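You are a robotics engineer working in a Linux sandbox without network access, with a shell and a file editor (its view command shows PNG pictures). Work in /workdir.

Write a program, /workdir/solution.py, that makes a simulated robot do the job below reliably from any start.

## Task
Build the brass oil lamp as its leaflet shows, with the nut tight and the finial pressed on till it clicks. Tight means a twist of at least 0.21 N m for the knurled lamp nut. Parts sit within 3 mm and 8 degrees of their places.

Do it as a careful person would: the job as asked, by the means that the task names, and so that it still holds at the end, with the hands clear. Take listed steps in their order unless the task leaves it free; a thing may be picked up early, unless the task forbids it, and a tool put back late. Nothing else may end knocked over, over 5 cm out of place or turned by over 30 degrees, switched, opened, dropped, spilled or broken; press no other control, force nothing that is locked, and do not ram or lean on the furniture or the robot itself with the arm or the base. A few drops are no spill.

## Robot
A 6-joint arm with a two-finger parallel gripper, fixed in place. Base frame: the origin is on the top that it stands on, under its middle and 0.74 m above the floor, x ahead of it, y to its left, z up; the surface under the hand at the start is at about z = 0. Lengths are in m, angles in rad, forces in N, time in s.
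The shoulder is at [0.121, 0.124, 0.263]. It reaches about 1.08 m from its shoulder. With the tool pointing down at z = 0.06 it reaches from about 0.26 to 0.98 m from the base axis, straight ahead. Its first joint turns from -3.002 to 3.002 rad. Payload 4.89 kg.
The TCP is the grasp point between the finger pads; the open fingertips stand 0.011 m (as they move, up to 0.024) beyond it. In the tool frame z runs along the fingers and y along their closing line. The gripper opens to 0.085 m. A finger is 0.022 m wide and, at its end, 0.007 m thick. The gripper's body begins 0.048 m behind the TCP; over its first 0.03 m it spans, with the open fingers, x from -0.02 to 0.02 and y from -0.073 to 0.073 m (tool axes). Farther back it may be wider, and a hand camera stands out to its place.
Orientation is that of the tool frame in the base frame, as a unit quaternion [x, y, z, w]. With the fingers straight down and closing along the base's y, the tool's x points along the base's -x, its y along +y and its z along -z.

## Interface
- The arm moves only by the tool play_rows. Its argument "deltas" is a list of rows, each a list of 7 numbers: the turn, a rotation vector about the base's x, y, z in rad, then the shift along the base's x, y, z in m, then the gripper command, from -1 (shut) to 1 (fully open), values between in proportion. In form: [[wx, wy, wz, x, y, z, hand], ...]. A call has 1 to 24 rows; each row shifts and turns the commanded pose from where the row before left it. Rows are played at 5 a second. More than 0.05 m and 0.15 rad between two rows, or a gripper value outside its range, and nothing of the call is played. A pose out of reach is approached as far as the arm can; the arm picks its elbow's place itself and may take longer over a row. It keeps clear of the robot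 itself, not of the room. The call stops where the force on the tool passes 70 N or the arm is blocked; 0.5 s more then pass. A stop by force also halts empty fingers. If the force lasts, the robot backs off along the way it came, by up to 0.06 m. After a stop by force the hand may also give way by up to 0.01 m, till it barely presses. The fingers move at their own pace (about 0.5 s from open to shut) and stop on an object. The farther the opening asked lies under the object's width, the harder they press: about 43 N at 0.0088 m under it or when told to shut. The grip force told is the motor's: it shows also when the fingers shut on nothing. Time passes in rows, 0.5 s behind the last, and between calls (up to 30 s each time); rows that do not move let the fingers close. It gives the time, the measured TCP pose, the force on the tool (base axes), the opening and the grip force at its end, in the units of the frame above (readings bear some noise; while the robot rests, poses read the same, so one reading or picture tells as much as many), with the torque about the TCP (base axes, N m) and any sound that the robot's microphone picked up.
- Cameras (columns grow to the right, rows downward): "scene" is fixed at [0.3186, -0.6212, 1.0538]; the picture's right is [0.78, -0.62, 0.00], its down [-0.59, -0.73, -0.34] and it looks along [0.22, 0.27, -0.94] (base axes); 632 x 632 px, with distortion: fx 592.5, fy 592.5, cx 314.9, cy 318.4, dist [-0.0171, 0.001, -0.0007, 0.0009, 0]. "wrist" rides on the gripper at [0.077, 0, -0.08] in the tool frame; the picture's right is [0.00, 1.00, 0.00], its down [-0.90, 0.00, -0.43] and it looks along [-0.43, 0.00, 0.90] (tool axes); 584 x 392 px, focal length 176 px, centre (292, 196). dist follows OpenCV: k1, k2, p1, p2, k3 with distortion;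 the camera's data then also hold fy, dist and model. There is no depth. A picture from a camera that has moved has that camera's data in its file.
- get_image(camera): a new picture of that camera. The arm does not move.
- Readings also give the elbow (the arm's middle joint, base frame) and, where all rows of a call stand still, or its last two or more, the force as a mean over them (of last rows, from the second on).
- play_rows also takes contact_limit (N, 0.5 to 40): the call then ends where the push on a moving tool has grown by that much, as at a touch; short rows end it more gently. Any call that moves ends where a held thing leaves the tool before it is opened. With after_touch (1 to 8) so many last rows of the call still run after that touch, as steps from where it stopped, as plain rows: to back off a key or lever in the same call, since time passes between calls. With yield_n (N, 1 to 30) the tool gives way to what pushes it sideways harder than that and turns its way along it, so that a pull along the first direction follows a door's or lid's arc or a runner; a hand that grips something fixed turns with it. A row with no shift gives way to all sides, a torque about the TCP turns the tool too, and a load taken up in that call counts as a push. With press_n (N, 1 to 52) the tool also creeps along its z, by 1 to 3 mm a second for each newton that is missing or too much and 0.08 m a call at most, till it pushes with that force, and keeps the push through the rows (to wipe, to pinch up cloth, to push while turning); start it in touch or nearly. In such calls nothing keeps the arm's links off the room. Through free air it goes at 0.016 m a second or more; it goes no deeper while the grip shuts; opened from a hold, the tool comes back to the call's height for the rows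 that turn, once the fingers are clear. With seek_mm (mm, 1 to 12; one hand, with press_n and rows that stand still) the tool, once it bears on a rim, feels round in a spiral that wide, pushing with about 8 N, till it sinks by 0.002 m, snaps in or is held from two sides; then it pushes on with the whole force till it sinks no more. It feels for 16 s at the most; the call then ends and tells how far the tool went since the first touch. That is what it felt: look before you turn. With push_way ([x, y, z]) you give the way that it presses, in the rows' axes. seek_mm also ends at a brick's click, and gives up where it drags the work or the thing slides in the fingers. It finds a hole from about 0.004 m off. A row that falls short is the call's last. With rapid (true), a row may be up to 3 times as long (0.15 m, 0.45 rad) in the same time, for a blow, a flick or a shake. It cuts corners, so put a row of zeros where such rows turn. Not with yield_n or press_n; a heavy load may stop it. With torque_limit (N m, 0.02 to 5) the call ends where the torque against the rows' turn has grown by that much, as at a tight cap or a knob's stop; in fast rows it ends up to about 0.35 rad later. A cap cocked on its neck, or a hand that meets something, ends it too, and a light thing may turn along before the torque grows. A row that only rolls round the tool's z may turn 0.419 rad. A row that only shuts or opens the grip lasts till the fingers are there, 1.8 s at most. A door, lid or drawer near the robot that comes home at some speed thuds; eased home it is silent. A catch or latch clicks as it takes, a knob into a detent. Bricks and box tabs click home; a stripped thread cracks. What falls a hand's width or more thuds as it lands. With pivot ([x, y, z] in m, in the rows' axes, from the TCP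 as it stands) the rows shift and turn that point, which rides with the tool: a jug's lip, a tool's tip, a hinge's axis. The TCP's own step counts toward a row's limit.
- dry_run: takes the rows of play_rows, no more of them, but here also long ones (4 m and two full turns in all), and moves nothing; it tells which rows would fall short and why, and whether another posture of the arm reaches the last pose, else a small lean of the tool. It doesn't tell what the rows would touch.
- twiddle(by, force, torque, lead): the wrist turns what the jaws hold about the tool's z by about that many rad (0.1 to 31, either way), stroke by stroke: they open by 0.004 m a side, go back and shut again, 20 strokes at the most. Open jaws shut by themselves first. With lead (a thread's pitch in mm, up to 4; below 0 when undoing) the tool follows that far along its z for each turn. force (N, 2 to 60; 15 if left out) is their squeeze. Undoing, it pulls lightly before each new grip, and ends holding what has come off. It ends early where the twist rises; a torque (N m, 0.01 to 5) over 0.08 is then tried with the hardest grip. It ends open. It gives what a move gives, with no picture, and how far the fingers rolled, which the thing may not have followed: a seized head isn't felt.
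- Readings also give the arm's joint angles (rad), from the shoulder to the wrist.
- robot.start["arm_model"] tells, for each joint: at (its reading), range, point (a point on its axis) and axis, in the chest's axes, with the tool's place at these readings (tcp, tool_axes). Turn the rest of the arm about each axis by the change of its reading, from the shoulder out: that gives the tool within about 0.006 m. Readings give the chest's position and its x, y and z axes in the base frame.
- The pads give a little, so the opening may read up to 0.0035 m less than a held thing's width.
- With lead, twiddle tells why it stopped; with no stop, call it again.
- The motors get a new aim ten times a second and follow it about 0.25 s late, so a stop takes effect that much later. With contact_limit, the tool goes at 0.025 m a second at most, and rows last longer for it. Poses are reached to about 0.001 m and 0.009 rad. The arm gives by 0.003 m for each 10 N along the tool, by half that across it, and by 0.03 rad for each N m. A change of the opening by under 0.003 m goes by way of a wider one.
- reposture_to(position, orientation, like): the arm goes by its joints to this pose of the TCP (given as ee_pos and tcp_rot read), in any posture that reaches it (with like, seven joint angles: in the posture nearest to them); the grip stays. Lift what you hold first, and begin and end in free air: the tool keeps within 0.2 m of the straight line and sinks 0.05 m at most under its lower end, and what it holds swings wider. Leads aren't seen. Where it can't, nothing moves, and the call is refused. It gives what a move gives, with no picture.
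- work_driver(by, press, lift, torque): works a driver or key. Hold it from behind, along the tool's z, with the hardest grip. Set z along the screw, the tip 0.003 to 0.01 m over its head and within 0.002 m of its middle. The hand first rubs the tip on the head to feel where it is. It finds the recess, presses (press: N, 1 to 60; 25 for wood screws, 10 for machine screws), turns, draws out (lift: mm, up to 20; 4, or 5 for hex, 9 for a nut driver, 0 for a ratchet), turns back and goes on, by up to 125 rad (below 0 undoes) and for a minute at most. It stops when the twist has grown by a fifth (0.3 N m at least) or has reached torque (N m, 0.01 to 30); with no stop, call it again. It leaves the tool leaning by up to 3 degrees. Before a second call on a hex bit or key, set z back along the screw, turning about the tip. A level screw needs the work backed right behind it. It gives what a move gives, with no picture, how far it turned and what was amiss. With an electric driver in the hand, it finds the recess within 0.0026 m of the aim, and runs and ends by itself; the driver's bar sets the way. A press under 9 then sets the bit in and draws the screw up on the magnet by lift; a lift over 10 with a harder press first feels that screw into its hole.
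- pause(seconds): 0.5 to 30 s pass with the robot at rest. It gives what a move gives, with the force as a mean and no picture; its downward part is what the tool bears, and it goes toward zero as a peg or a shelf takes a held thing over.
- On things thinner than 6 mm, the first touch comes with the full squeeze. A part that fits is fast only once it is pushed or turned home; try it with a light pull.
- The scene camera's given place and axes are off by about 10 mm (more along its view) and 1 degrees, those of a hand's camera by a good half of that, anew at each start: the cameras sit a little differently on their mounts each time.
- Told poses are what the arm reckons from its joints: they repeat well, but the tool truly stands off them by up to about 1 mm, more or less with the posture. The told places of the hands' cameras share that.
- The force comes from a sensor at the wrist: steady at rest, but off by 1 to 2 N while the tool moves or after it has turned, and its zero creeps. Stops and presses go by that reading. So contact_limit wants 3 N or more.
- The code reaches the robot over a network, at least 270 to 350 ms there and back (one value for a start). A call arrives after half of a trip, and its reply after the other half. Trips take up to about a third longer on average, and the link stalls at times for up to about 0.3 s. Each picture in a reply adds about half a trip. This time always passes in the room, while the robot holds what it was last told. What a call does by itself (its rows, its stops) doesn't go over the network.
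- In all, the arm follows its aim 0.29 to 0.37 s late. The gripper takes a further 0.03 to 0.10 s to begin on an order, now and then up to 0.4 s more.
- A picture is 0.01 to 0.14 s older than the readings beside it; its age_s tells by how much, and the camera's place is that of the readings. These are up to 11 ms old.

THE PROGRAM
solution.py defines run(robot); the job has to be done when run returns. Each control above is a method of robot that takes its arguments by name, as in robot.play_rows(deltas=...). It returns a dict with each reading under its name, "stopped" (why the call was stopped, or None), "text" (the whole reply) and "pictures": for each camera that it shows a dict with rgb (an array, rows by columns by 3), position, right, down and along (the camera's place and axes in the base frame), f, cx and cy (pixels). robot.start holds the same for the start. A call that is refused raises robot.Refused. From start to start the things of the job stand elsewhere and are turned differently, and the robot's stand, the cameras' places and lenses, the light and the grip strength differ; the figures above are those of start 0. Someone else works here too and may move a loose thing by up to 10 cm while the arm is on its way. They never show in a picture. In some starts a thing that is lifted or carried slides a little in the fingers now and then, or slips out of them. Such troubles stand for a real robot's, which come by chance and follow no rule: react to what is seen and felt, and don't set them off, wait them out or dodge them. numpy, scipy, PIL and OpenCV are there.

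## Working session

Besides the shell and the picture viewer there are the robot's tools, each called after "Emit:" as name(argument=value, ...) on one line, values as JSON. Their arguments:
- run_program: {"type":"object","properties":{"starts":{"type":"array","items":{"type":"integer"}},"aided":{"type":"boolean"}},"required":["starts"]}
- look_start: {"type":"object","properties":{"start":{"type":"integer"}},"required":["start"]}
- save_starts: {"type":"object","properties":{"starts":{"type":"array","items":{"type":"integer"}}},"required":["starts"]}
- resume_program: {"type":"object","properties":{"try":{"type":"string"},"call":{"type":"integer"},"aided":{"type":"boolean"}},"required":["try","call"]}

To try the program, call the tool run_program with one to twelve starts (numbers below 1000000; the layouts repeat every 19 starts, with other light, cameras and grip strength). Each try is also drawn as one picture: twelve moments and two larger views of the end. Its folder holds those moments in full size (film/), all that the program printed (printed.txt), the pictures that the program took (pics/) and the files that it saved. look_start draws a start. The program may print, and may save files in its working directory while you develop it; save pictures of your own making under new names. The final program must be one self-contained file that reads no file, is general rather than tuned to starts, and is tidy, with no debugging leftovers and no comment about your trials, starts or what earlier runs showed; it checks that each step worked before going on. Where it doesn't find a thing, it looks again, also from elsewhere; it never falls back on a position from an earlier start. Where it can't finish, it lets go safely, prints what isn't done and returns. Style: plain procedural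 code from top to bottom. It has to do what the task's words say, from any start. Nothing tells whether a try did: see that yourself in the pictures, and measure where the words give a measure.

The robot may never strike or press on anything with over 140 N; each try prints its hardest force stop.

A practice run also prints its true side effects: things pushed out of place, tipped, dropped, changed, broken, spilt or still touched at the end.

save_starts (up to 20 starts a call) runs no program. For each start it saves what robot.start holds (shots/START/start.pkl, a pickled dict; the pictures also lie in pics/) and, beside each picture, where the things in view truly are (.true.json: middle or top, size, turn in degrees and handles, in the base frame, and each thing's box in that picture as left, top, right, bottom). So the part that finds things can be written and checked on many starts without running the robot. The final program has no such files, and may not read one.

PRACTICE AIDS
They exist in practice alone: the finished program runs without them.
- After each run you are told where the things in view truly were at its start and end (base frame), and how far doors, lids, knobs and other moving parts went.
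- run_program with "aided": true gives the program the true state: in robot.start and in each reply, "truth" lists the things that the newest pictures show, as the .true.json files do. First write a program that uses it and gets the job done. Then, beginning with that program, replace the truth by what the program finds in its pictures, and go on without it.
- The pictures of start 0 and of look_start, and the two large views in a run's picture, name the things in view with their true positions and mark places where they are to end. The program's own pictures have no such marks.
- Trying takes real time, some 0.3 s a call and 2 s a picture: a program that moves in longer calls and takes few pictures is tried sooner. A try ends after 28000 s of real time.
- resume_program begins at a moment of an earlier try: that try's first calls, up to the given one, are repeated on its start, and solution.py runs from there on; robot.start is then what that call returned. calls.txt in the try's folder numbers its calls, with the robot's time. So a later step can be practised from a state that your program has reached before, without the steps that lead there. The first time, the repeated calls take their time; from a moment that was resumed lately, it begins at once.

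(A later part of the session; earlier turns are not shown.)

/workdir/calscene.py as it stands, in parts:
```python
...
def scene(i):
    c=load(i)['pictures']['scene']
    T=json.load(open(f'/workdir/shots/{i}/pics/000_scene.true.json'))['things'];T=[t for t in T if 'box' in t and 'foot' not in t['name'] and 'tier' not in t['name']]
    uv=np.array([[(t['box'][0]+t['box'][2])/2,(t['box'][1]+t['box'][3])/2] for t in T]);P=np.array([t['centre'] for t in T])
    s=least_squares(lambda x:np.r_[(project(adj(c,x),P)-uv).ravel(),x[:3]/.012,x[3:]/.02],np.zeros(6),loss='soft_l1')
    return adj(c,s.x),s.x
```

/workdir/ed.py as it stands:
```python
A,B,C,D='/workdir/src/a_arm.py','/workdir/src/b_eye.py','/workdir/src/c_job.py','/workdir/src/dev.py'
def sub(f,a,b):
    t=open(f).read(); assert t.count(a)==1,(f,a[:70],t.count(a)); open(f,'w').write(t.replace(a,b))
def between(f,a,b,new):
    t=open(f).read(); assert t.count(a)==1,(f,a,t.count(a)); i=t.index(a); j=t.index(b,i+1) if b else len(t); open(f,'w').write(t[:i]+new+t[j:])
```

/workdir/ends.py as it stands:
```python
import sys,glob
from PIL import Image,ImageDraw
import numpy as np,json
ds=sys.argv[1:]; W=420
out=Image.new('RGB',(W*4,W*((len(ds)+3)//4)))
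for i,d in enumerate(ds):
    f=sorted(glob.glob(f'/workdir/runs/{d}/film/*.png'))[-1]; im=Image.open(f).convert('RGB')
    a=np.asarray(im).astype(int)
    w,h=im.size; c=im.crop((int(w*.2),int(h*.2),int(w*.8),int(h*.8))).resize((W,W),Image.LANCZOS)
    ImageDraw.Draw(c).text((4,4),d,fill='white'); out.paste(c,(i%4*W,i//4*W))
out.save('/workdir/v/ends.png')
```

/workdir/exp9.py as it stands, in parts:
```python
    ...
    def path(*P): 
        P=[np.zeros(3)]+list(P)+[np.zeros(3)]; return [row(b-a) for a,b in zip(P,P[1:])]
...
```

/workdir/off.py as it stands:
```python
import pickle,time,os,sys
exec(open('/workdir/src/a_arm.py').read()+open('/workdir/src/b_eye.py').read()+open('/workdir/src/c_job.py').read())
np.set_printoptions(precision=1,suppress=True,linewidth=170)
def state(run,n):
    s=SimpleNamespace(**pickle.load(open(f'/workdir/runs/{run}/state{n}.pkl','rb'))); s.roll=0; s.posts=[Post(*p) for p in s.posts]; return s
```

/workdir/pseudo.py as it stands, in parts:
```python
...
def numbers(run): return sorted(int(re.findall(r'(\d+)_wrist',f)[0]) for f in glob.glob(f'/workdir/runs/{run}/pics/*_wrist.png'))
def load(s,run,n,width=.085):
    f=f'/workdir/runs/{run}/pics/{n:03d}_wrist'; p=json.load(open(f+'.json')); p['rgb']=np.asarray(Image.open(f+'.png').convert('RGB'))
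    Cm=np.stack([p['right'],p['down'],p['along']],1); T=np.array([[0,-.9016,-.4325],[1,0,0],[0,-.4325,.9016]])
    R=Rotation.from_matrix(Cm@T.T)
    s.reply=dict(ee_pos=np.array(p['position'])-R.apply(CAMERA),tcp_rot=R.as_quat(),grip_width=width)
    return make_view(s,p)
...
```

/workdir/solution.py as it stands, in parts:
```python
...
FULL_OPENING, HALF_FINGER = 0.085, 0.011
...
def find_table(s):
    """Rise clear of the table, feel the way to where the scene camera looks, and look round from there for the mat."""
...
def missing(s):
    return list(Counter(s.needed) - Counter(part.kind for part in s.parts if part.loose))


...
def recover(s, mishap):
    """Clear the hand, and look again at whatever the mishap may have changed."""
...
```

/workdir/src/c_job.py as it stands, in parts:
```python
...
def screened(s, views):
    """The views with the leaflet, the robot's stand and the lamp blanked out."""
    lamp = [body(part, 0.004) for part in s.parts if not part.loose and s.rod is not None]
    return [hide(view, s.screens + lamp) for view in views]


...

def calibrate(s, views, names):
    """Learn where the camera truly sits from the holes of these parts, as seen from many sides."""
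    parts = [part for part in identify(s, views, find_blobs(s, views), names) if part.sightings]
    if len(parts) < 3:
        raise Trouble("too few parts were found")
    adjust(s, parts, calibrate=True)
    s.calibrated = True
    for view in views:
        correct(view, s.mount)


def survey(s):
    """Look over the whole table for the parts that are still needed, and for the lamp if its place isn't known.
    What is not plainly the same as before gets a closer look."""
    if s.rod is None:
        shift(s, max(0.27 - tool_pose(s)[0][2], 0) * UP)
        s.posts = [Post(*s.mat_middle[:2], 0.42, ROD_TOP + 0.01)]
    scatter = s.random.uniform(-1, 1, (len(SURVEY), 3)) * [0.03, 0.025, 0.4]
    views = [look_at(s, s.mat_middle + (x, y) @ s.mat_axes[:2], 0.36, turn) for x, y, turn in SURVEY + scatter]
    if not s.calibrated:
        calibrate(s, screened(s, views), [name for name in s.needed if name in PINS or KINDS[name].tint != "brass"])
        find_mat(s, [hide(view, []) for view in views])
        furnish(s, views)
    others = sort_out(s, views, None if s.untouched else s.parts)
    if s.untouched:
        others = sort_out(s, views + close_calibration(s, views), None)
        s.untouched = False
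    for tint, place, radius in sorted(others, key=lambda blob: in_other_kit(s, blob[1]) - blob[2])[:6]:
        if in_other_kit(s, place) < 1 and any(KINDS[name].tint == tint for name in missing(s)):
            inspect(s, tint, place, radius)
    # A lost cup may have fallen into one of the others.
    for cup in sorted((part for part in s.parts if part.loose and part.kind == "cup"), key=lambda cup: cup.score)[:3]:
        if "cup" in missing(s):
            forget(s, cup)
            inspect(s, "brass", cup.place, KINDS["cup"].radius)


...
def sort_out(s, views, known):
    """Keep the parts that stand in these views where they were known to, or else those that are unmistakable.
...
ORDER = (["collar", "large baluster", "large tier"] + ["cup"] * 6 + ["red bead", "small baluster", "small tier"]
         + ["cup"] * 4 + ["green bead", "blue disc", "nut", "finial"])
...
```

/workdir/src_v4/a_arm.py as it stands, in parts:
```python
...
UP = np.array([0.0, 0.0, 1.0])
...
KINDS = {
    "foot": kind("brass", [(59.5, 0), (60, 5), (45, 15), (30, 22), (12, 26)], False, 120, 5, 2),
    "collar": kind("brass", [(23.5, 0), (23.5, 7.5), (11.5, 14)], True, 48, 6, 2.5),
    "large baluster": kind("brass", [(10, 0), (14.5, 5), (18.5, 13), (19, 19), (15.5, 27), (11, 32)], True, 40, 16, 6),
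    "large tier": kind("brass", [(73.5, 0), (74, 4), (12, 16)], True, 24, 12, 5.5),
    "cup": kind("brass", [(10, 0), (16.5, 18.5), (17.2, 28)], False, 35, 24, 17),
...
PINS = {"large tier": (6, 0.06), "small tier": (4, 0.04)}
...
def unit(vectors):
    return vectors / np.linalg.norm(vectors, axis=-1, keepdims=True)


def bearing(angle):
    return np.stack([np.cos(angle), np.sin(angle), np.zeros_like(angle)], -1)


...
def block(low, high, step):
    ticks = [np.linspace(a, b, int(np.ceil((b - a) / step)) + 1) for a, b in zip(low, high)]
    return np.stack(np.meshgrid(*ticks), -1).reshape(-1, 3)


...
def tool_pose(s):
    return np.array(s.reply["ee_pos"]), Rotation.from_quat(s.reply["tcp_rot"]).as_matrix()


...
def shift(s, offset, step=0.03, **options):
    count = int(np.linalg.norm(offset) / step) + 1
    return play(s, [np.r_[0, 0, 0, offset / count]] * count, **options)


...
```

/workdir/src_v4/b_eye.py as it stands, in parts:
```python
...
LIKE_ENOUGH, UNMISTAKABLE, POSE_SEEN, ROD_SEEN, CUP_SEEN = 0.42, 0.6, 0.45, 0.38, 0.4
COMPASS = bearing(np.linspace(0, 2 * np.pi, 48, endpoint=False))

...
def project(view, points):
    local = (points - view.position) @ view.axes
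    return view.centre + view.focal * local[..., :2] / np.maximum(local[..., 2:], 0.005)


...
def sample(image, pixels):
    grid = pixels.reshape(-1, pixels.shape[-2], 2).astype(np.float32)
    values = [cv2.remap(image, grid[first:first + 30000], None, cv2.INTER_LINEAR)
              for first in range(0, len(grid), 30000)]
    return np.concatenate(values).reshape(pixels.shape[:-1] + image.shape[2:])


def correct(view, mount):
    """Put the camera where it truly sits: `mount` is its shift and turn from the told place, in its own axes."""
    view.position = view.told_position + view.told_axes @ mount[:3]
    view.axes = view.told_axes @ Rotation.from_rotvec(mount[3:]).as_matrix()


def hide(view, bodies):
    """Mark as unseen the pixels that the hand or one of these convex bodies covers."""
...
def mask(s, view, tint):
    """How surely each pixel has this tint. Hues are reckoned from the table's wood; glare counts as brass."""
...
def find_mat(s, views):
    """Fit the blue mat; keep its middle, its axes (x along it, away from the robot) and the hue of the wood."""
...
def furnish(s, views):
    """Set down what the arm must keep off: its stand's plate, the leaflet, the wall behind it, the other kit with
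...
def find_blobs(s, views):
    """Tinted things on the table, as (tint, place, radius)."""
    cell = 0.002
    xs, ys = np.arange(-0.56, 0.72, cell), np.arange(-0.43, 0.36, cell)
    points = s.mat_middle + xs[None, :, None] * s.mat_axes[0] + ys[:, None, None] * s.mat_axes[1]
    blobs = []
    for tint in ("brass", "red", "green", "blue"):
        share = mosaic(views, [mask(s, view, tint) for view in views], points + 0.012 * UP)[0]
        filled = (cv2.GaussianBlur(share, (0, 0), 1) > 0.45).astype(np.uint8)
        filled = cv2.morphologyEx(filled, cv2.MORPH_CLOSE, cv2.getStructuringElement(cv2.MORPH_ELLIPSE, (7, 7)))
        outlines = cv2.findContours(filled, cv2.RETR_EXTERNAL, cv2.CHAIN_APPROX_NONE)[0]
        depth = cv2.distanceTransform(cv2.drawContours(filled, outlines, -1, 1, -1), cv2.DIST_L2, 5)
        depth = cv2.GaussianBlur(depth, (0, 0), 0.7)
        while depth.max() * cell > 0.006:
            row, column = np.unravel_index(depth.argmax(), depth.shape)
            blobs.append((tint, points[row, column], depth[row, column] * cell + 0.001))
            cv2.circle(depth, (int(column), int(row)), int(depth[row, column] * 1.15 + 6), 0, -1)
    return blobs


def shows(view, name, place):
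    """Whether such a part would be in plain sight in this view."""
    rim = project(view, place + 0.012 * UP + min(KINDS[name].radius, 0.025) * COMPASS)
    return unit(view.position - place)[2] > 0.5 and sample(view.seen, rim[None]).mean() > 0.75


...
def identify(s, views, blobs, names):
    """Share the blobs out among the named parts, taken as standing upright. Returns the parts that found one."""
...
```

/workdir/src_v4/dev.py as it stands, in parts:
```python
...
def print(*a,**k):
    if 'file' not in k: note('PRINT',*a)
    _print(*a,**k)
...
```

```bash
cd /workdir; ls runs | tr '\n' ' '; nproc; cat > e6.py <<'EOF'
from ed import *
sub(C,'''def calibrate(s, views, names):
    """Learn where the camera truly sits from the holes of these parts, as seen from many sides."""
    parts = [part for part in identify(s, views, find_blobs(s, views), names) if part.sightings]
''','''def calibrate(s, views, names):
    """Learn where the camera truly sits from the holes of these parts, as seen from many sides."""
    parts = [part for part in identify(s, views, find_blobs(s, views), names) if len(part.sightings) > 1]
''')
sub(B,'''def shows(view, name, place):''','''def line_up(s, views):
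    """Shift the camera's mount across its view till the tinted things of all views fall onto each other."""
    points = s.mat_middle + block((-0.42, -0.25, 0.012), (0.42, 0.25, 0.012), 0.006)[None] @ s.mat_axes
    images = [np.max([mask(s, view, tint) for tint in TINTS], 0) * view.seen for view in views]
    steep = [unit(view.position - points)[..., 2] > 0.6 for view in views]

    def overlap(mount):
        for view in views:
            correct(view, mount)
        layers = np.array([sample(image, project(view, points)) for view, image in zip(views, images)]) * steep
        return (layers.sum(0) ** 2).sum() / (layers ** 2).sum()

    s.mount = max((np.r_[step, 0, 0, 0] for step in block((-0.03, -0.03, 0), (0.03, 0.03, 0), 0.003)), key=overlap)
    for view in views:
        correct(view, s.mount)


def shows(view, name, place):''')
sub(B,'''for tint in ("brass", "red", "green", "blue"):''','''for tint in TINTS:''')
sub(B,'''COMPASS = bearing(''','''TINTS = ("brass", "red", "green", "blue")
COMPASS = bearing(''')
EOF
python e6.py
cat > t27.py <<'EOF'
exec(open('/workdir/pseudo.py').read())
import sys
def fresh(): return SimpleNamespace(random=np.random.default_rng(0),roll=0,mount=np.zeros(6),calibrated=False,untouched=True,needed=list(ORDER),parts=[],posts=[],solids=[],screens=[],rod=None,drags=0,chosen=None,held=None,load=None)
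names=[n for n in ORDER if n in PINS or KINDS[n].tint!='brass']
out={}
for run in sorted(os.listdir('runs')):
    if int(run[:3]) not in (34,35,36,37,38,39,42) or not os.path.isdir(f'runs/{run}/pics'): continue
    s=fresh(); N=numbers(run)[1:]
    if len(N)<13: continue
    for k in (1,3,5):
        V=[load(s,run,n) for n in N[:k]]
        if find_mat(s,V): break
    else: print(run,'no mat'); continue
    furnish(s,V); V=[load(s,run,n) for n in N[k:k+7]]
    t=time.time(); line_up(s,screened(s,V)); m0=s.mount.copy(); t=time.time()-t
    try:
        P=identify(s,screened(s,V),find_blobs(s,V),names); a=[len(p.sightings) for p in P]
        calibrate(s,screened(s,V),names); m1=s.mount.copy(); calibrate(s,screened(s,V),names)
    except Trouble as e: print(run,e); continue
    print(run,k,m0[:2]*1000,a,m1[:3]*1000,np.degrees(m1[3:]),s.mount[:3]*1000,np.degrees(s.mount[3:]),round(t,1),flush=True)
    out[run]=(k,s.mount)
pickle.dump(out,open('v/mounts.pkl','wb'))
EOF
python t27.py
```

```text
002_start0 003_start10 004_start0 005_start0 006_start4 007_start1 007_start11 007_start12 007_start13 007_start14 007_start16 007_start2 007_start3 007_start6 007_start9 008_start1 008_start11 008_start13 008_start6 008_start9 009_start0 010_start0 011_start0 012_start0 013_start0 014_start0 015_start1 016_start1 016_start2 016_start3 016_start4 017_start1 017_start2 017_start3 017_start4 018_start4 019_start0 019_start5 019_start6 019_start7 020_start1 020_start3 020_start4 020_start6 021_start3 022_start6 023_start3 024_start6 025_start24 025_start26 025_start27 025_start28 025_start29 025_start30 025_start31 025_start32 027_start28 027_start31 027_start33 027_start34 027_start35 027_start36 027_start37 027_start38 028_start35 029_start35 030_start35 031_start33 032_start28 033_start33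 034_start39 034_start40 034_start42 034_start45 034_start47 034_start54 034_start56 034_start57 035_start60 035_start62 035_start63 035_start65 035_start67 035_start68 035_start69 035_start70 035_start71 035_start72 035_start74 036_start45 037_start76 037_start77 037_start78 037_start80 037_start81 037_start83 037_start85 037_start89 037_start90 037_start91 037_start92 037_start94 038_start123 038_start128 038_start129 038_start130 038_start132 038_start95 038_start96 039_start39 040_start57 041_start39 042_start135 042_start137 042_start139 042_start141 042_start143 042_start145 2
034_start39 1 [-3.  9.] [4, 2, 4, 2, 2] [-5.1  4.6  5.3] [-0.4  0.3  0.1] [-5.3  4.5  5.2] [-0.4  0.3  0.1] 2.8
034_start40 1 [0. 3.] [4, 2, 2, 4, 3] [ 2.2 -4.5 -2.7] [-1.  -0.3  0. ] [ 2.2 -4.6 -2.8] [-1.1 -0.3  0. ] 1.7
034_start42 1 [ 6. -3.] [4, 4, 4, 2, 2] [  3.1  -4.6 -14.5] [-0.4 -0.1  0.3] [  3.3  -5.  -15.4] [-0.4 -0.2  0.3] 2.4
034_start45 1 [0. 0.] [5, 2, 1, 4, 4] [-3.1  0.8 -0.5] [0.2 0.  0. ] [-2.9  0.5 -0.8] [ 0.1 -0.  -0. ] 1.6
034_start47 1 [-3.  6.] [5, 3, 2, 4, 4] [-1.1  1.2 -3.7] [-0.6 -0.5  0.1] [-1.3  1.7 -3.2] [-0.5 -0.5  0.1] 1.6
034_start54 1 [0. 3.] [4, 4, 3, 4, 3] [ -2.6   2.  -10.7] [-0.  0. -0.] [ -2.4   2.5 -10.3] [ 0.  -0.  -0.1] 2.4
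034_start56 1 [-3.  3.] [4, 3, 3, 4, 3] [ -7.1   4.  -12.9] [0.1 0.3 0. ] [ -7.1   4.8 -12.6] [0.2 0.3 0. ] 2.2
034_start57 1 [ 3. -3.] [4, 2, 2, 4, 5] [ 0.9 -4.4 -6.5] [-0.2 -0.1  0.3] [ 0.9 -4.4 -6.5] [-0.2 -0.1  0.3] 2.3
035_start60 1 [0. 0.] [4, 5, 2, 4, 2] [ 1.4  0.5 -9.3] [ 0.1 -0.5  0.1] [ 1.5  0.3 -9.8] [ 0.1 -0.6  0.1] 2.5
035_start62 1 [0. 3.] [4, 2, 2, 2, 3] [-2.2 -0.8 -8. ] [-1.   0.2 -0.3] [-2.1 -0.8 -8. ] [-1.   0.2 -0.3] 1.6
035_start63 1 [ 0. -3.] [4, 4, 2, 5, 4] [-2.7 -2.5 -8.7] [-0.2 -0.1 -0.2] [-2.6 -2.5 -8.7] [-0.2 -0.1 -0.2] 2.5
035_start65 1 [ 3. -3.] [4, 4, 3, 4, 4] [-2.1  0.9 -5.6] [ 0.3  0.4 -0.2] [-1.9  1.1 -5.5] [ 0.3  0.4 -0.3] 1.8
035_start67 1 [-3.  3.] [4, 4, 2, 2, 4] [-5.3  1.1  2.6] [-0.1  0.   0.3] [-5.4  0.9  2.5] [-0.1  0.   0.3] 2.9
035_start68 1 [9. 0.] [2, 4, 5, 6, 1] [ 1.8  0.7 17.4] [ 0.3  1.1 -0. ] [ 2.2  0.8 16.7] [ 0.3  1.  -0.1] 2.6
035_start69 1 [-6.  6.] [4, 2, 2, 2, 2] [-2.2  0.5  1.7] [-0.6 -0.3 -0.3] [-2.3 -0.1  1.6] [-0.7 -0.3 -0.3] 1.7
035_start70 1 [3. 0.] [4, 3, 2, 2, 4] [-0.8  0.4 -4.9] [-0.1  0.4  0.1] [-0.9  0.2 -5. ] [-0.1  0.4  0.1] 1.4
035_start71 1 [ 0. -3.] [3, 3, 3, 2] [ -0.8  -3.5 -20.4] [-0.4 -0.3 -0.8] [ -1.3  -2.5 -20.4] [-0.3 -0.2 -0.9] 1.8
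035_start72 1 [-3.  0.] [4, 4, 2, 1, 5] [-7.7 -1.4 -0.4] [0.  0.4 0. ] [-7.7 -1.  -0. ] [ 0.1  0.4 -0. ] 2.0
035_start74 1 [ 3. -3.] [5, 5, 1, 3, 5] [ 0.9 -1.2 -6.5] [0.3 0.1 0.3] [ 0.5 -0.7 -6.1] [0.3 0.2 0.3] 2.0
036_start45 too few parts were found
037_start76 1 [ 0. -6.] [4, 2, 2, 4, 5] [-3.4 -7.2 -2.5] [0.2 0.1 0.2] [-3.5 -7.3 -2.5] [0.2 0.1 0.2] 2.2
037_start77 1 [-6.  3.] [4, 2, 5, 2, 2] [-3.5  1.3  7.2] [-0.1 -0.1  0. ] [-3.   1.7  7.5] [-0.  -0.2 -0. ] 2.2
037_start78 1 [3. 0.] [3, 2, 2, 3, 3] [ 5.5  2.7 -8.7] [ 0.5 -0.5  0.6] [ 5.2  3.4 -8.2] [ 0.6 -0.5  0.6] 2.3
037_start80 1 [3. 3.] [3, 3, 3, 3, 4] [ 3.7 -0.4  3.6] [-0.2  0.   0.3] [ 3.5 -0.5  3.7] [-0.2  0.1  0.3] 1.7
037_start81 1 [-3. -3.] [4, 3, 3, 1, 3] [-5.5 -1.5  3.6] [ 0.3  0.4 -0.1] [-5.4 -1.6  3.5] [ 0.3  0.4 -0.1] 2.3
037_start83 1 [6. 3.] [5, 2, 1, 4, 4] [ 5.1  1.9 -1.4] [-0.1 -0.   0.1] [ 5.1  1.7 -1.5] [-0.2 -0.   0.1] 2.6
037_start85 1 [0. 0.] [5, 2, 2, 4, 4] [ 3.8 -0.3 -4.3] [-0.1 -0.8 -0.1] [ 3.2  0.2 -3.7] [ 0.  -0.7 -0. ] 1.6
037_start89 1 [12.  3.] [4, 3, 2, 2, 4] [ 7.  -0.6 -5.9] [-0.5  0.4  0. ] [ 6.9 -0.8 -5.9] [-0.5  0.4  0. ] 1.9
037_start90 1 [ 0. -3.] [4, 4, 3, 3, 2] [-1.5 -1.4 -4.5] [-0.2  0.1 -0.1] [-1.6 -1.2 -4.5] [-0.2  0.1 -0.1] 1.7
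037_start91 1 [9. 3.] [4, 3, 2, 2, 3] [5.3 5.5 0. ] [ 0.4  0.3 -0.3] [5.4 5.6 0.1] [ 0.4  0.3 -0.3] 1.7
037_start92 1 [-3.  9.] [4, 4, 3, 3, 1] [-1.5  5.9 -3.4] [-0.2 -0.2 -0.6] [-1.5  6.1 -3.4] [-0.2 -0.2 -0.6] 1.9
037_start94 1 [-3.  3.] [4, 3, 2, 4, 3] [-3.5  0.8  0.1] [-0.  -0.1 -0.1] [-3.7  0.7  0.1] [-0.  -0.  -0.1] 2.2
038_start123 1 [3. 0.] [5, 4, 2, 4, 4] [ 0.3  0.9 13.4] [0.5 0.4 0.1] [ 0.3  1.1 13.4] [0.5 0.4 0.1] 2.5
038_start128 1 [ 3. -6.] [4, 5, 3, 3, 0] [-0.9 -3.5 15.7] [0.4 0.4 0.3] [-0.7 -3.2 15.6] [0.5 0.4 0.3] 2.6
038_start129 1 [ 0. -3.] [4, 3, 3, 2, 5] [-5.5 -5.2 -9.8] [-0.2  0.3  0.1] [-5.8 -4.4 -9.9] [-0.1  0.3  0.1] 1.6
038_start130 1 [12. -3.] [4, 4, 4, 4, 3] [ 5.6 -4.8 -1.3] [-0.2  0.6  0.4] [ 5.7 -4.5 -1.2] [-0.1  0.6  0.3] 2.2
038_start132 1 [0. 0.] [4, 3, 2, 4, 3] [-1.  -1.2  2.4] [-0.1 -0.  -0.3] [-1.  -1.2  2.4] [-0.1 -0.  -0.3] 2.6
038_start95 1 [0. 6.] [4, 2, 2, 4, 3] [-3.2 -0.4  3.7] [-0.5  0.5 -0. ] [-3.1 -0.5  3.6] [-0.5  0.5 -0.1] 1.7
038_start96 1 [-3. -3.] [4, 2, 5, 3, 2] [ 1.9 -4.7  1.3] [-0.3 -0.5 -0.5] [ 1.9 -4.9  1.5] [-0.4 -0.5 -0.5] 2.5
039_start39 5 [-6.  3.] [4, 4, 2, 2] [-4.9  5.2  5. ] [-0.3  0.3  0.1] [-4.9  4.6  5.1] [-0.4  0.3  0.1] 2.4
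042_start135 1 [ 0. -3.] [4, 2, 2, 4, 3] [ 1.2 -1.9 -3.5] [ 0.3 -0.3 -0.1] [ 0.6 -2.1 -3.1] [ 0.3 -0.2 -0.1] 2.2
042_start137 1 [6. 3.] [3, 3, 4, 3, 4] [ 3.5  0.6 11.3] [0.1 0.5 0.2] [ 3.4  0.4 11.4] [0.  0.5 0.2] 1.6
042_start139 1 [-3.  3.] [4, 4, 2, 5, 4] [-0.6  2.7  2.3] [ 0.2 -0.4  0. ] [-0.5  2.8  2.3] [ 0.2 -0.4  0. ] 1.7
042_start141 1 [3. 3.] [4, 4, 2, 3, 4] [-2.7  2.6 -2. ] [0.  0.6 0.2] [-2.6  2.8 -1.9] [0.1 0.5 0.2] 1.7
042_start143 1 [ 9. 12.] [4, 3, 2, 2, 3] [9.5 6.9 2.5] [-0.4  0.1  0.1] [9.6 6.8 2.6] [-0.3  0.1  0.1] 1.6
042_start145 1 [0. 3.] [4, 3, 2, 3, 3] [-0.4  2.5 10.1] [0.1 0.2 0.1] [-0.4  2.5 10.2] [0.1 0.2 0.1] 2.3
```

```bash
cd /workdir; cat > e7.py <<'EOF'
from ed import *
sub(C,'''    if s.rod is None:
        shift(s, max(0.27 - tool_pose(s)[0][2], 0) * UP)
''','''    if s.untouched:
        s.rod, s.calibrated = None, False
    if s.rod is None:
        shift(s, max(0.27 - tool_pose(s)[0][2], 0) * UP)
''')
sub(C,'''    if not s.calibrated:
        calibrate(s, screened(s, views), [name for name in s.needed if name in PINS or KINDS[name].tint != "brass"])
        find_mat(s, [hide(view, []) for view in views])
        furnish(s, views)
''','''    if s.untouched:
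        first_calibration(s, views)
''')
sub(C,'''def survey(s):''','''def first_calibration(s, views):
    """Calibrate the camera on the tiers and the enamel parts, and measure the room anew with it."""
    line_up(s, screened(s, views))
    for _ in range(2):
        calibrate(s, screened(s, views), [name for name in ORDER if name in PINS or KINDS[name].tint != "brass"])
    find_mat(s, [hide(view, []) for view in views])
    furnish(s, views)


def survey(s):''')
EOF
python e7.py
cat > t28.py <<'EOF'
exec(open('/workdir/pseudo.py').read())
import sys
def fresh(): return SimpleNamespace(random=np.random.default_rng(0),roll=0,mount=np.zeros(6),calibrated=False,untouched=True,needed=list(ORDER),parts=[],posts=[],solids=[],screens=[],rod=None,drags=0,chosen=None,held=None,load=None)
M=pickle.load(open('v/mounts.pkl','rb')); M.pop('039_start39',None); rng=np.random.default_rng(int(sys.argv[1]))
sig=np.r_[.004,.004,.009,np.radians([.45,.45,.35])]*1.8
def get(s,run,n,true,err):
    v=load(s,run,n); correct(v,true); A=v.axes@Rotation.from_rotvec(err[3:]).as_matrix().T
    v.told_axes,v.told_position=A,v.position-A@err[:3]; correct(v,s.mount); return hide(v,[])
for run in sorted(M)[int(sys.argv[1])%2::2]:
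    true=M[run][1]; err=rng.normal(size=6)*sig; s=fresh(); N=numbers(run)[1:]
    V=[get(s,run,N[0],true,err)]
    if not find_mat(s,V): print(run,'no mat'); continue
    furnish(s,V); V=[get(s,run,n,true,err) for n in N[1:8]]
    try:
        first_calibration(s,V); sort_out(s,V,None)
        d=s.mount-err; print(run,err[:3]*1000,np.degrees(err[3:]),'->',d[:3]*1000,np.degrees(d[3:]),len(s.parts),'BAD'*bool(abs(d[:3]).max()>.003),flush=True)
    except Trouble as e: print(run,err[:3]*1000,np.degrees(err[3:]),'FAIL',e,flush=True)
EOF
(OMP_NUM_THREADS=1 python t28.py 0 > v/o0.txt &  OMP_NUM_THREADS=1 python t28.py 1 > v/o1.txt; wait); cat v/o0.txt v/o1.txt
```

```text
034_start39 [ 0.9 -1.  10.4] [ 0.1 -0.4  0.2] -> [0.1 0.1 0.1] [ 0. -0. -0.] 21 
034_start42 [  9.4   6.8 -11.4] [-1.  -0.5  0. ] -> [ 0.  0. -0.] [ 0. -0.  0.] 21 
034_start47 [-16.7  -1.6 -20.2] [-0.6 -0.4 -0.2] -> [-0.1  0.1  0.1] [0. 0. 0.] 20 
034_start56 [ 3.   7.5 -2.1] [ 1.1 -0.5  0.2] -> [-0.1 -0.1  0. ] [-0.  0.  0.] 20 
035_start60 [  6.5   0.7 -12. ] [-0.7 -0.4  0.1] -> [-0.  -0.1  0. ] [-0.  0.  0.] 21 
035_start63 [-7.3 -1.5 -2.6] [0.4 0.2 0.2] -> [0.  0.1 0.1] [ 0.  0. -0.] 21 
035_start67 [-4.7 -0.9 12.7] [ 1.2 -1.   1. ] -> [ 0.2  0.  -0. ] [ 0. -0. -0.] 21 
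035_start69 [9.7 5.6 4.3] [-0.3  1.2  1.2] -> [-0.  -0.1  0. ] [-0. -0.  0.] 21 
035_start71 [13.   9.5  5.8] [-1.  -0.   0.4] -> [ 0.  -0.2 -0. ] [-0. -0. -0.] 21 
035_start74 [-9.3  2.8  7. ] [ 0.6 -1.  -0.4] -> [-0.1 -0.2 -0.2] [-0.  0.  0.] 21 
037_start77 [-3.1 -8.4 28.2] [-0.4  0.3 -0.2] FAIL too few parts were found
037_start80 [11.4  9.5 10.3] [-1.8  0.   0.4] -> [ 0.  -0.1 -0. ] [-0. -0. -0.] 20 
037_start83 [ 7.2 -4.4 29.5] [-1.1 -0.5  0.6] FAIL too few parts were found
037_start89 [ 0.4 14.4  3.1] [-0.5 -0.3 -0.7] -> [-0.1  0.2  0. ] [ 0.  0. -0.] 21 
037_start91 [-9.2  4.5  9.4] [ 1.  -0.6  1.1] -> [ 0.1 -0.   0. ] [-0. -0. -0.] 20 
037_start94 [-2.1 11.3 -7. ] [-0.6  0.2  0.6] -> [-0.   0.2  0.1] [ 0.  0. -0.] 21 
038_start128 [  1.2  -4.2 -21.7] [-1.1  0.4  0.6] FAIL too few parts were found
038_start130 [-1.2 -7.7 14.1] [-1.  -0.6  0.4] -> [0. 0. 0.] [ 0. -0.  0.] 21 
038_start95 [-16.2   2.8  -9.4] [ 0.1 -0.1  0.1] -> [-0.2 -0.3 -0.1] [-0.  0.  0.] 20 
042_start135 [ 5.  -5.5 23. ] [0.6 0.7 0.7] -> [ 0.1 -0.1 -0. ] [-0. -0. -0.] 21 
042_start139 [5.7 6.1 1.2] [-1.2 -0.1 -0.5] -> [ 0.1 -0.2 -0. ] [-0. -0.  0.] 21 
042_start143 [-10.2   1.9  -9.2] [-0.8 -0.8  0.2] -> [-0.6 -2.3 -0.8] [-0.4  0.1  0.1] 20 
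034_start40 [2.5 5.9 5.4] [-1.1  0.7  0.3] -> [ 0.2 -0.  -0. ] [-0. -0. -0.] 20 
034_start45 [-3.9  4.2  5.9] [0.2 0.  0.3] -> [0.  0.2 0.1] [ 0.  0. -0.] 21 
034_start54 [-5.3 -1.2 -7.8] [ 0.5  0.  -0.2] -> [ 0.1 -0.  -0. ] [-0. -0. -0.] 21 
034_start57 [-5.6 -1.9  0.1] [-0.2  1.   0.6] -> [-0.  -0.1 -0. ] [-0. -0.  0.] 20 
035_start62 [-19.5 -13.6  -2.8] [-0.3  0.2  0.1] -> [-0.1  0.3  0. ] [0.1 0.  0. ] 21 
035_start65 [15.2 -8.  -6.1] [1.7 0.5 0.4] -> [-0.  -0.1 -0. ] [-0. -0.  0.] 21 
035_start68 [ -3.7 -11.9   2.7] [ 0.1 -1.  -0.4] -> [-0.1 -0.2 -0. ] [-0.  0. -0.] 20 
035_start70 [-0.5 -6.8 -1.6] [ 0.1  0.  -0.3] -> [-0.1  0.2 -0. ] [0. 0. 0.] 21 
035_start72 [4.3 6.4 5.2] [-0.7  0.6 -0.3] -> [-0.1 -0.  -0. ] [-0.  0.  0.] 21 
037_start76 [ 6.3 -7.7 14.8] [-0.  -1.  -0.2] -> [-0.1 -0.   0. ] [-0.  0. -0.] 20 
037_start78 [  0.4   2.  -15.9] [-0.9  0.2 -0.3] -> [-0.2 -0.2 -0.1] [-0.  0.  0.] 20 
037_start81 [  1.7   5.5 -26.7] [ 0.2  1.  -0.2] FAIL too few parts were found
037_start85 [-5.8  5.4  4.1] [ 0.7 -0.3 -0.9] -> [-0.1  0.2  0. ] [ 0.  0. -0.] 21 
037_start90 [-0.8 -3.2 12.6] [ 0.2 -1.3 -0.8] -> [-0.1 -0.7 -0.3] [-0.1 -0.   0. ] 21 
037_start92 [  6.4   4.9 -10.4] [-0.   0.4  0.3] -> [ 0.  -0.1  0. ] [-0. -0. -0.] 21 
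038_start123 [ 6.3  1.8 -1.5] [-0.2  0.9 -1.4] -> [ 0.1 -0.1 -0. ] [-0. -0. -0.] 21 
038_start129 [ -1.    0.2 -23.1] [ 0.3 -0.5  0.5] FAIL too few parts were found
038_start132 [-0.9  4.8 19.7] [ 0.3 -0.7 -1. ] -> [-0.1  0.2  0.1] [0. 0. 0.] 21 
038_start96 [ 12.6  -0.8 -11.2] [ 0.1 -0.2  0.5] -> [-0.   0.1 -0.1] [ 0. -0. -0.] 21 
042_start137 [  0.2   0.1 -11.6] [ 0.4 -0.8  0.4] -> [ 0.   0.1 -0. ] [ 0. -0.  0.] 19 
042_start141 [ 11. -11. -40.] [ 0.5  2.1 -0.6] FAIL too few parts were found
042_start145 [ -9.    4.2 -13.6] [-0.4 -0.3  0.3] -> [-0.   0.1  0. ] [ 0.  0. -0.] 21 
```

```bash
cd /workdir; cat > e8.py <<'EOF'
from ed import *
sub(B,'''    s.mount = max((np.r_[step, 0, 0, 0] for step in block((-0.03, -0.03, 0), (0.03, 0.03, 0), 0.003)), key=overlap)
''','''    s.mount = np.zeros(6)
    for span, step in ((np.array([0.032, 0.032, 0.048]), 0.008), (np.full(3, 0.006), 0.002)):
        s.mount = max(s.mount + block(-span, span, step) @ np.eye(3, 6), key=overlap)
''')
sub(B,'''"""Shift the camera's mount across its view till the tinted things of all views fall onto each other."""''','''"""Shift the camera's mount till the tinted things of all views fall onto each other."""''')
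sub(B,'''(0.42, 0.25, 0.012), 0.006)[None]''','''(0.42, 0.25, 0.012), 0.008)[None]''')
EOF
python e8.py; time (OMP_NUM_THREADS=1 python t28.py 0 > v/o0.txt &  OMP_NUM_THREADS=1 python t28.py 1 > v/o1.txt; wait); cat v/o0.txt v/o1.txt
```

```text
034_start39 [ 0.9 -1.  10.4] [ 0.1 -0.4  0.2] -> [ 0.1 -0.1 -0. ] [-0. -0.  0.] 21 
034_start42 [  9.4   6.8 -11.4] [-1.  -0.5  0. ] -> [-0.  -0.1 -0. ] [-0.  0.  0.] 21 
034_start47 [-16.7  -1.6 -20.2] [-0.6 -0.4 -0.2] -> [-0.1  0.   0.1] [-0.  0. -0.] 20 
034_start56 [ 3.   7.5 -2.1] [ 1.1 -0.5  0.2] -> [-0.1 -0.1  0.1] [-0.  0.  0.] 21 
035_start60 [  6.5   0.7 -12. ] [-0.7 -0.4  0.1] -> [ 0. -0.  0.] [-0.  0. -0.] 21 
035_start63 [-7.3 -1.5 -2.6] [0.4 0.2 0.2] -> [-0.   0.   0.1] [ 0.  0. -0.] 21 
035_start67 [-4.7 -0.9 12.7] [ 1.2 -1.   1. ] -> [0. 0. 0.] [ 0. -0.  0.] 21 
035_start69 [9.7 5.6 4.3] [-0.3  1.2  1.2] -> [-0.1  0.2  0.1] [0. 0. 0.] 21 
035_start71 [13.   9.5  5.8] [-1.  -0.   0.4] -> [ 0.1 -0.2  0. ] [-0. -0. -0.] 21 
035_start74 [-9.3  2.8  7. ] [ 0.6 -1.  -0.4] -> [-0.1 -0.5 -0.3] [-0.1  0.   0. ] 21 
037_start77 [-3.1 -8.4 28.2] [-0.4  0.3 -0.2] -> [-0.  -0.2 -0. ] [-0.  0. -0.] 21 
037_start80 [11.4  9.5 10.3] [-1.8  0.   0.4] -> [ 0.1 -0.1 -0.1] [-0. -0. -0.] 20 
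037_start83 [ 7.2 -4.4 29.5] [-1.1 -0.5  0.6] -> [-0.   0.2  0.2] [ 0.  0. -0.] 21 
037_start89 [ 0.4 14.4  3.1] [-0.5 -0.3 -0.7] -> [-0.1 -0.1  0. ] [-0.  0.  0.] 21 
037_start91 [-9.2  4.5  9.4] [ 1.  -0.6  1.1] -> [ 0.1 -0.1 -0. ] [-0. -0. -0.] 20 
037_start94 [-2.1 11.3 -7. ] [-0.6  0.2  0.6] -> [ 0.1 -0.2 -0. ] [-0. -0. -0.] 20 
038_start128 [  1.2  -4.2 -21.7] [-1.1  0.4  0.6] -> [-0.1 -0.  -0. ] [-0.  0. -0.] 19 
038_start130 [-1.2 -7.7 14.1] [-1.  -0.6  0.4] -> [ 0. -0. -0.] [ 0. -0.  0.] 21 
038_start95 [-16.2   2.8  -9.4] [ 0.1 -0.1  0.1] -> [-0.1  0.  -0.1] [-0.  0.  0.] 20 
042_start135 [ 5.  -5.5 23. ] [0.6 0.7 0.7] -> [ 0.   0.  -0.1] [ 0. -0.  0.] 20 
042_start139 [5.7 6.1 1.2] [-1.2 -0.1 -0.5] -> [-0.   0.1  0.1] [ 0. -0.  0.] 21 
042_start143 [-10.2   1.9  -9.2] [-0.8 -0.8  0.2] -> [-0.1 -0.7 -0.4] [-0.1  0.   0. ] 20 
034_start40 [2.5 5.9 5.4] [-1.1  0.7  0.3] -> [ 0.1 -0.2  0.1] [-0. -0. -0.] 20 
034_start45 [-3.9  4.2  5.9] [0.2 0.  0.3] -> [0.1 0.2 0. ] [ 0.  0. -0.] 21 
034_start54 [-5.3 -1.2 -7.8] [ 0.5  0.  -0.2] -> [ 0.1 -0.1 -0. ] [-0. -0. -0.] 21 
034_start57 [-5.6 -1.9  0.1] [-0.2  1.   0.6] -> [ 0.  -0.1 -0.1] [-0. -0.  0.] 20 
035_start62 [-19.5 -13.6  -2.8] [-0.3  0.2  0.1] -> [-0.2  0.5  0.1] [ 0.1  0.  -0. ] 21 
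035_start65 [15.2 -8.  -6.1] [1.7 0.5 0.4] -> [-0. -0. -0.] [-0.  0.  0.] 21 
035_start68 [ -3.7 -11.9   2.7] [ 0.1 -1.  -0.4] -> [0.1 0.  0. ] [ 0. -0. -0.] 20 
035_start70 [-0.5 -6.8 -1.6] [ 0.1  0.  -0.3] -> [-0.2  0.2 -0. ] [0. 0. 0.] 21 
035_start72 [4.3 6.4 5.2] [-0.7  0.6 -0.3] -> [-0.1 -0.  -0. ] [-0.  0.  0.] 21 
037_start76 [ 6.3 -7.7 14.8] [-0.  -1.  -0.2] -> [ 0. -0. -0.] [-0.  0. -0.] 20 
037_start78 [  0.4   2.  -15.9] [-0.9  0.2 -0.3] -> [-0.1 -0.4 -0.1] [-0.1  0.   0. ] 20 
037_start81 [  1.7   5.5 -26.7] [ 0.2  1.  -0.2] -> [-0.   0.2  0.1] [ 0. -0.  0.] 20 
037_start85 [-5.8  5.4  4.1] [ 0.7 -0.3 -0.9] -> [-0.1  0.2  0. ] [ 0.  0. -0.] 21 
037_start90 [-0.8 -3.2 12.6] [ 0.2 -1.3 -0.8] -> [ 0.  -0.2 -0. ] [-0. -0.  0.] 21 
037_start92 [  6.4   4.9 -10.4] [-0.   0.4  0.3] -> [0.  0.  0.1] [ 0. -0. -0.] 21 
038_start123 [ 6.3  1.8 -1.5] [-0.2  0.9 -1.4] -> [ 0.  -0.1 -0. ] [-0. -0. -0.] 21 
038_start129 [ -1.    0.2 -23.1] [ 0.3 -0.5  0.5] -> [0.  0.1 0. ] [ 0.  0. -0.] 21 
038_start132 [-0.9  4.8 19.7] [ 0.3 -0.7 -1. ] -> [-0.1  0.   0.1] [0. 0. 0.] 21 
038_start96 [ 12.6  -0.8 -11.2] [ 0.1 -0.2  0.5] -> [ 0.  0. -0.] [-0. -0. -0.] 21 
042_start137 [  0.2   0.1 -11.6] [ 0.4 -0.8  0.4] -> [-0.1  0.1  0. ] [0. 0. 0.] 19 
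042_start141 [ 11. -11. -40.] [ 0.5  2.1 -0.6] -> [ 0.   0.1 -0.1] [ 0.  0. -0.] 21 
042_start145 [ -9.    4.2 -13.6] [-0.4 -0.3  0.3] -> [ 0.1 -0.  -0. ] [-0. -0. -0.] 21 
real	6m58.167s
user	13m16.896s
sys	0m17.514s
```

```bash
cd /workdir; ./mk.sh final; python undef.py; cp solution.py final_v5.py; rm -rf src_v5; cp -r src src_v5; python ends.py 042_start135 042_start137 042_start139 042_start141 042_start145; cat src/dev.py | head -60
```

```text
1646 solution.py
long lines []


import json, pickle, os, time, functools, sys, traceback
class Proxy:
    def __init__(s, robot, first=0):
        s._r=robot; s.start=robot.start; s.Refused=robot.Refused; s.n=first; s.f=open('log.jsonl','w'); s.tag=''; s.truth=None
    def __getattr__(s, name):
        def call(**kw):
            r=getattr(s._r,name)(**kw); s.n+=1
            if r.get('truth'): s.truth=r['truth']
            d={k:v for k,v in r.items() if k not in('pictures','text','chest position','chest axes','elbow')}
            if name not in('play_rows','get_image'): d['text']=r['text']
            fr=sys._getframe(1); tag=[]
            while fr and len(tag)<4:
                if fr.f_code.co_name not in('play','shift','take_view','wrapper','<listcomp>','run','_run','add_part'): tag.append(fr.f_code.co_name)
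                if fr.f_code.co_name in('add_part','run'): break
                fr=fr.f_back
            if r.get('heard'): note('HEARD',r['heard'],tag)
            s.f.write(json.dumps(dict(n=s.n,call=name,tag=s.tag+':'+'<'.join(tag),kw={k:(np.sum(v,0).round(4).tolist()+[len(v)] if k=='deltas' else v) for k,v in kw.items()},r=d),default=str)+'\n'); s.f.flush()
            return r
        return call
PX=None
def note(*a):
    with open('notes.txt','a') as f: print(PX.n,*[np.round(x,2).tolist() if isinstance(x,(np.ndarray,float,np.floating)) else x for x in a],file=f)
def save(s):
    st={k:v for k,v in vars(s).items() if k not in('robot','reply')}
    for p in st['parts']+[q for q in [st.get('chosen')] if q]: p.sightings=[]
    st['posts']=[tuple(p) for p in st['posts']]
    pickle.dump(st,open(f'state{s.robot.n}.pkl','wb'))
def after(name,fn):
    g=globals(); f=g[name]
    @functools.wraps(f)
    def wrapper(*a,**k):
        r=f(*a,**k)
        try: fn(r,*a,**k)
        except Exception as e: note('devfail',name,repr(e))
        return r
    g[name]=wrapper
after('calibrate',lambda r,s,*a:note('mount',s.mount*1000))
after('survey',lambda r,s:note('survey',[(p.kind[:7],round(float(p.score),2)) for p in s.parts if p.loose and p.score<.7],'found',sum(p.loose for p in s.parts),'of',len(s.needed),'missing',missing(s)))
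after('match_pose',lambda p,*a:(p.score>.55 or 'nest' in p.kind) and note('  pose',p.kind,p.place[:2]*1000,np.degrees([p.tilt,p.turn]),p.score))
after('inspect',lambda r,s,t,p,rad:note('inspected',t,p[:2]*1000,rad*1000))
after('way_aside',lambda r,s,p:note('way aside',r if r is None else r*1000))
after('set_out',lambda r,s,p:r and note('set out',p.kind,p.place[:2]*1000,np.degrees(s.taken_at[3:]),np.degrees(present_stance(s)[3:])))
after('match_rod',lambda r,s,v,p,reach:note('  rod',(r[0]-p)[:2]*1000,r[1]))
after('measure_rod',lambda r,s,*a:note('rod at',s.rod[:2]*1000))
after('pin_angle',lambda r,*a:note('pins',np.degrees(r[0]),r[1]))
after('measure_tier',lambda r,s,t:note('tier angle',np.degrees(t.angle),'truth',[(x['yaw']+180/PINS[t.kind][0])%(360/PINS[t.kind][0]) for x in PX.truth or [] if t.kind.split()[0]+' lamp' in x['name']],'needed',len(s.needed)))
after('plan',lambda r,s,part,*a:note('plan',part.kind,part.place[:2]*1000,'room',r[0]*1000,'lean',np.degrees(r[1][4]),'yaws',np.degrees([r[1][3],r[2][3]])))
after('locate',lambda r,s,part,h:note('  located',part.place[:2]*1000,'by',(r-h)[:2]*1000,len(part.sightings)))
after('offset_in_view',lambda r,*a:note('  offset',r))
after('unmoved',lambda r,*a:r or note('  MOVED in hand'))
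after('lift',lambda r,s,*a:note('  picked w',s.width*1000,'grip',s.grip*1000))
after('push_down',lambda r,s,h,l,*a:note('  push',l,r,'left',(tool_pose(s)[0][2]-h)*1000,'F',s.reply['wrist_force']))
_add=add_part
def add_part(s):
    name=s.robot.tag=s.needed[0]; save(s); note('==',name,'t',s.reply['time'],'cpu',round(time.process_time())); _add(s)
_print=print
def print(*a,**k):
    if 'file' not in k: note('PRINT',*a)
```

View /workdir/v/ends.png

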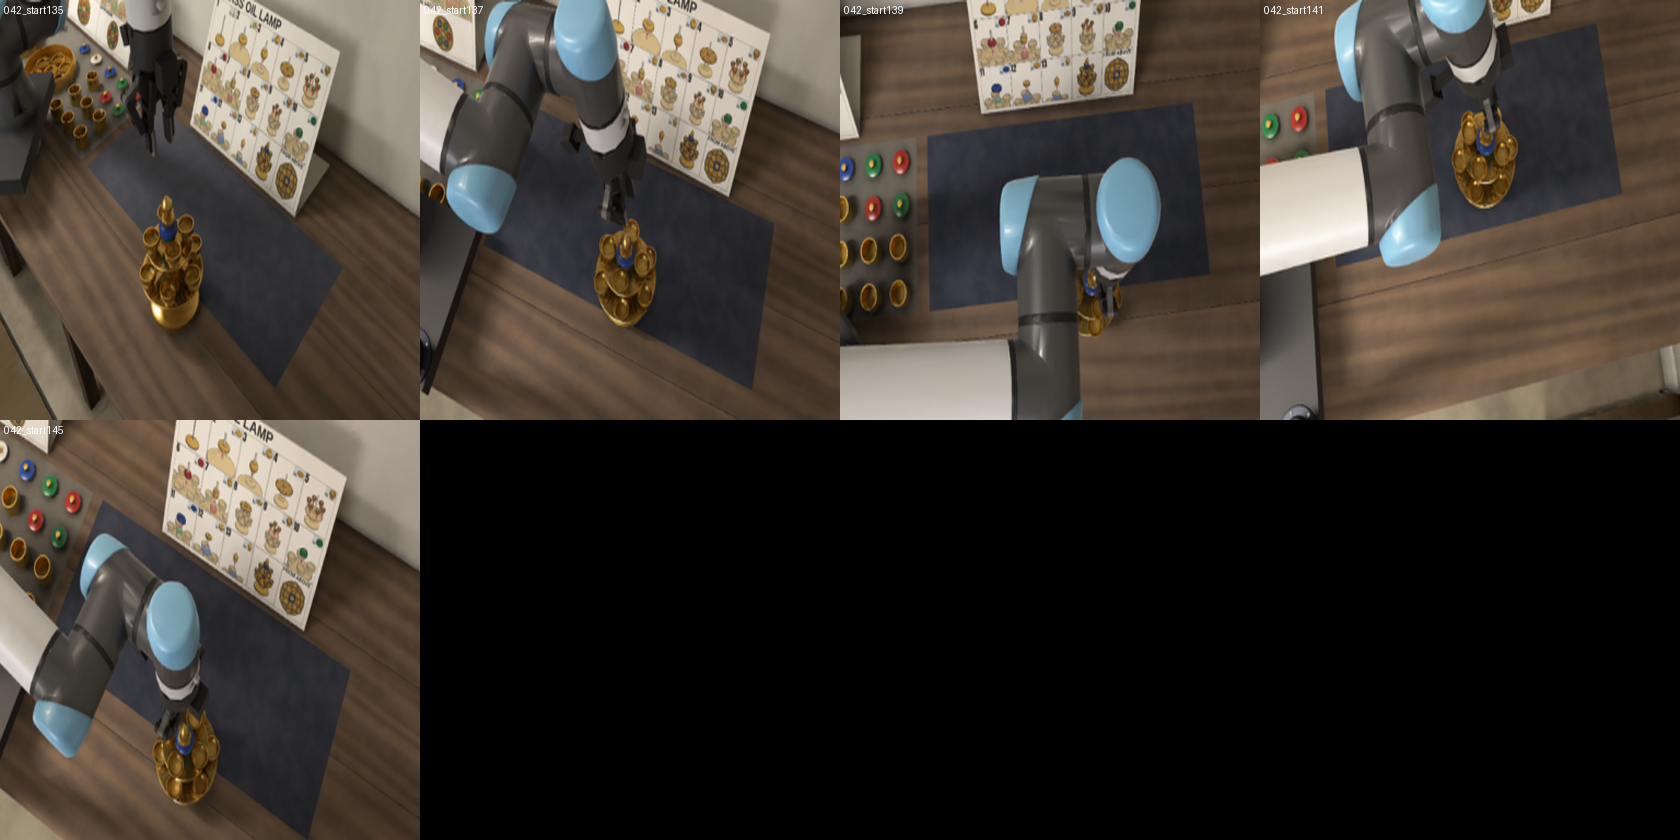

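```bash
cd /workdir; sed -n 60,120p src/dev.py; cat resume.json; cat > probe_tail.py <<'EOF'


import time
def run(robot):
    s = SimpleNamespace(robot=robot, reply=robot.start, command=FULL_OPENING, random=np.random.default_rng(0), roll=0,
                        mount=np.zeros(6), calibrated=False, untouched=True, needed=list(ORDER), parts=[], posts=[],
                        solids=[], screens=[], rod=None, drags=0, chosen=None, held=None, load=None)
    np.set_printoptions(precision=1, suppress=True, linewidth=200)
    truth = robot.start["truth"]
    try:
        find_table(s); recover(s, None)
    except Trouble as e:
        print("TROUBLE", e); return
    P = np.array([p.place[:2] for p in s.parts])
    key = [k for k in truth[0] if k in ("middle", "top")][0]
    E = np.array([P[np.linalg.norm(P - t.get("middle", t.get("top"))[:2], axis=1).argmin()] - t.get("middle", t.get("top"))[:2] for t in truth if np.linalg.norm(P - t.get("middle", t.get("top"))[:2], axis=1).min() < .1])
    print("mount", s.mount[:3] * 1000, np.degrees(s.mount[3:]), "parts", len(s.parts), "missing", missing(s), "posts", len(s.posts), "lowest", round(min(p.score for p in s.parts if p.loose), 2),
          "spread", np.sort(np.linalg.norm(E - np.median(E, 0), axis=1))[-3:] * 1000, "cpu", round(time.process_time()))
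EOF
cat final_v5.py probe_tail.py > solution.py; python -c "
import json,glob
f=sorted(glob.glob('/workdir/shots/*/pics/*scene.true.json'))[0]; print(str(json.load(open(f)))[:500])"
```

```text
    if 'file' not in k: note('PRINT',*a)
    _print(*a,**k)
_run=run
def run(robot):
    global PX
    def when(c): return [d['r']['time'] for d in map(json.loads,open(f"/workdir/runs/{c['try']}/log.jsonl")) if d['n']<=c['call'] and 'time' in d['r']][-1]
    cfg=min(json.load(open('/workdir/resume.json')),key=lambda c:abs(when(c)-robot.start['time'])) if robot.start['time']>1 else None
    PX=Proxy(robot,cfg['call'] if cfg else 0)
    if not cfg: return _run(PX)
    s=SimpleNamespace(**pickle.load(open(f"/workdir/runs/{cfg['try']}/state{cfg.get('state',cfg['call'])}.pkl",'rb'))); s.robot=PX; s.reply=robot.start
    s.posts=[Post(*p) for p in s.posts]; s.command=s.reply['grip_width']; s.drags=getattr(s,'drags',0)
    s.solids[0]=solid(np.eye(3), np.zeros(3), np.subtract(STAND[0], 0.012), np.add(STAND[1], 0.012))
    play(s,[np.zeros(6)])
    try:
        if top_part(s).kind in PINS and not hasattr(top_part(s),'angle'): measure_tier(s,top_part(s))
        if cfg.get('nest'):
            s.roll=0; cups=[(best_holds(s,p,p.place,.051,[.03,.08],[0])[0],p) for p in s.parts if p.loose and p.kind=='cup']
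            cups=sorted([c for c in cups if c[0][0]>.004],key=lambda c:np.linalg.norm(c[1].place-SHOULDER))
            (ha,a),(hb,b)=cups[0],cups[cfg['nest']]; s.chosen=a; pick(s,a,ha[1]); goal=stance_for(s,b.place+.021*UP,hb[1])
            travel(s,raised(goal,.06)); settle(s,raised(goal,.03)); shift(s,-.03*UP,step=.005); let_go(s,a.place,.08); note('nested at',b.place*1000)
        if cfg.get('mishap'): recover(s,cfg['mishap'])
        for _ in range(cfg.get('steps',99)):
            if s.needed: add_part(s)
    except (Trouble,DeadEnd) as t: print('Stopped',t)
[{"try":"034_start39","call":141,"nest":2,"mishap":"slipped","steps":1}]
{'time_s': 0.0, 'things': [{'name': 'lamp foot', 'centre': [0.617, -0.26, 0.1], 'size': [0.122, 0.122, 0.2], 'yaw': -45.0, 'tilt': 0, 'foot_top_z': [0.0, 0.2], 'box': [310, 233, 373, 313]}, {'name': 'wide brass collar', 'centre': [0.591, -0.046, 0.007], 'size': [0.048, 0.048, 0.014], 'yaw': 96.0, 'tilt': 0, 'foot_top_z': [0.0, 0.014], 'box': [253, 205, 277, 228]}, {'name': 'large baluster', 'centre': [0.85, -0.374, 0.016], 'size': [0.04, 0.04, 0.032], 'yaw': 67.0, 'tilt': 0, 'foot_top_z': [0.0, 
```

```bash
cd /workdir; python - <<'EOF'
t=open('probe_tail.py').read()
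t=t.replace('''    key = [k for k in truth[0] if k in ("middle", "top")][0]\n''','').replace('t.get("middle", t.get("top"))','t["centre"]')
open('probe_tail.py','w').write(t)
EOF
cat final_v5.py probe_tail.py > solution.py; python -c "import ast;ast.parse(open('/workdir/solution.py').read())"
```

```text
(no output)
```

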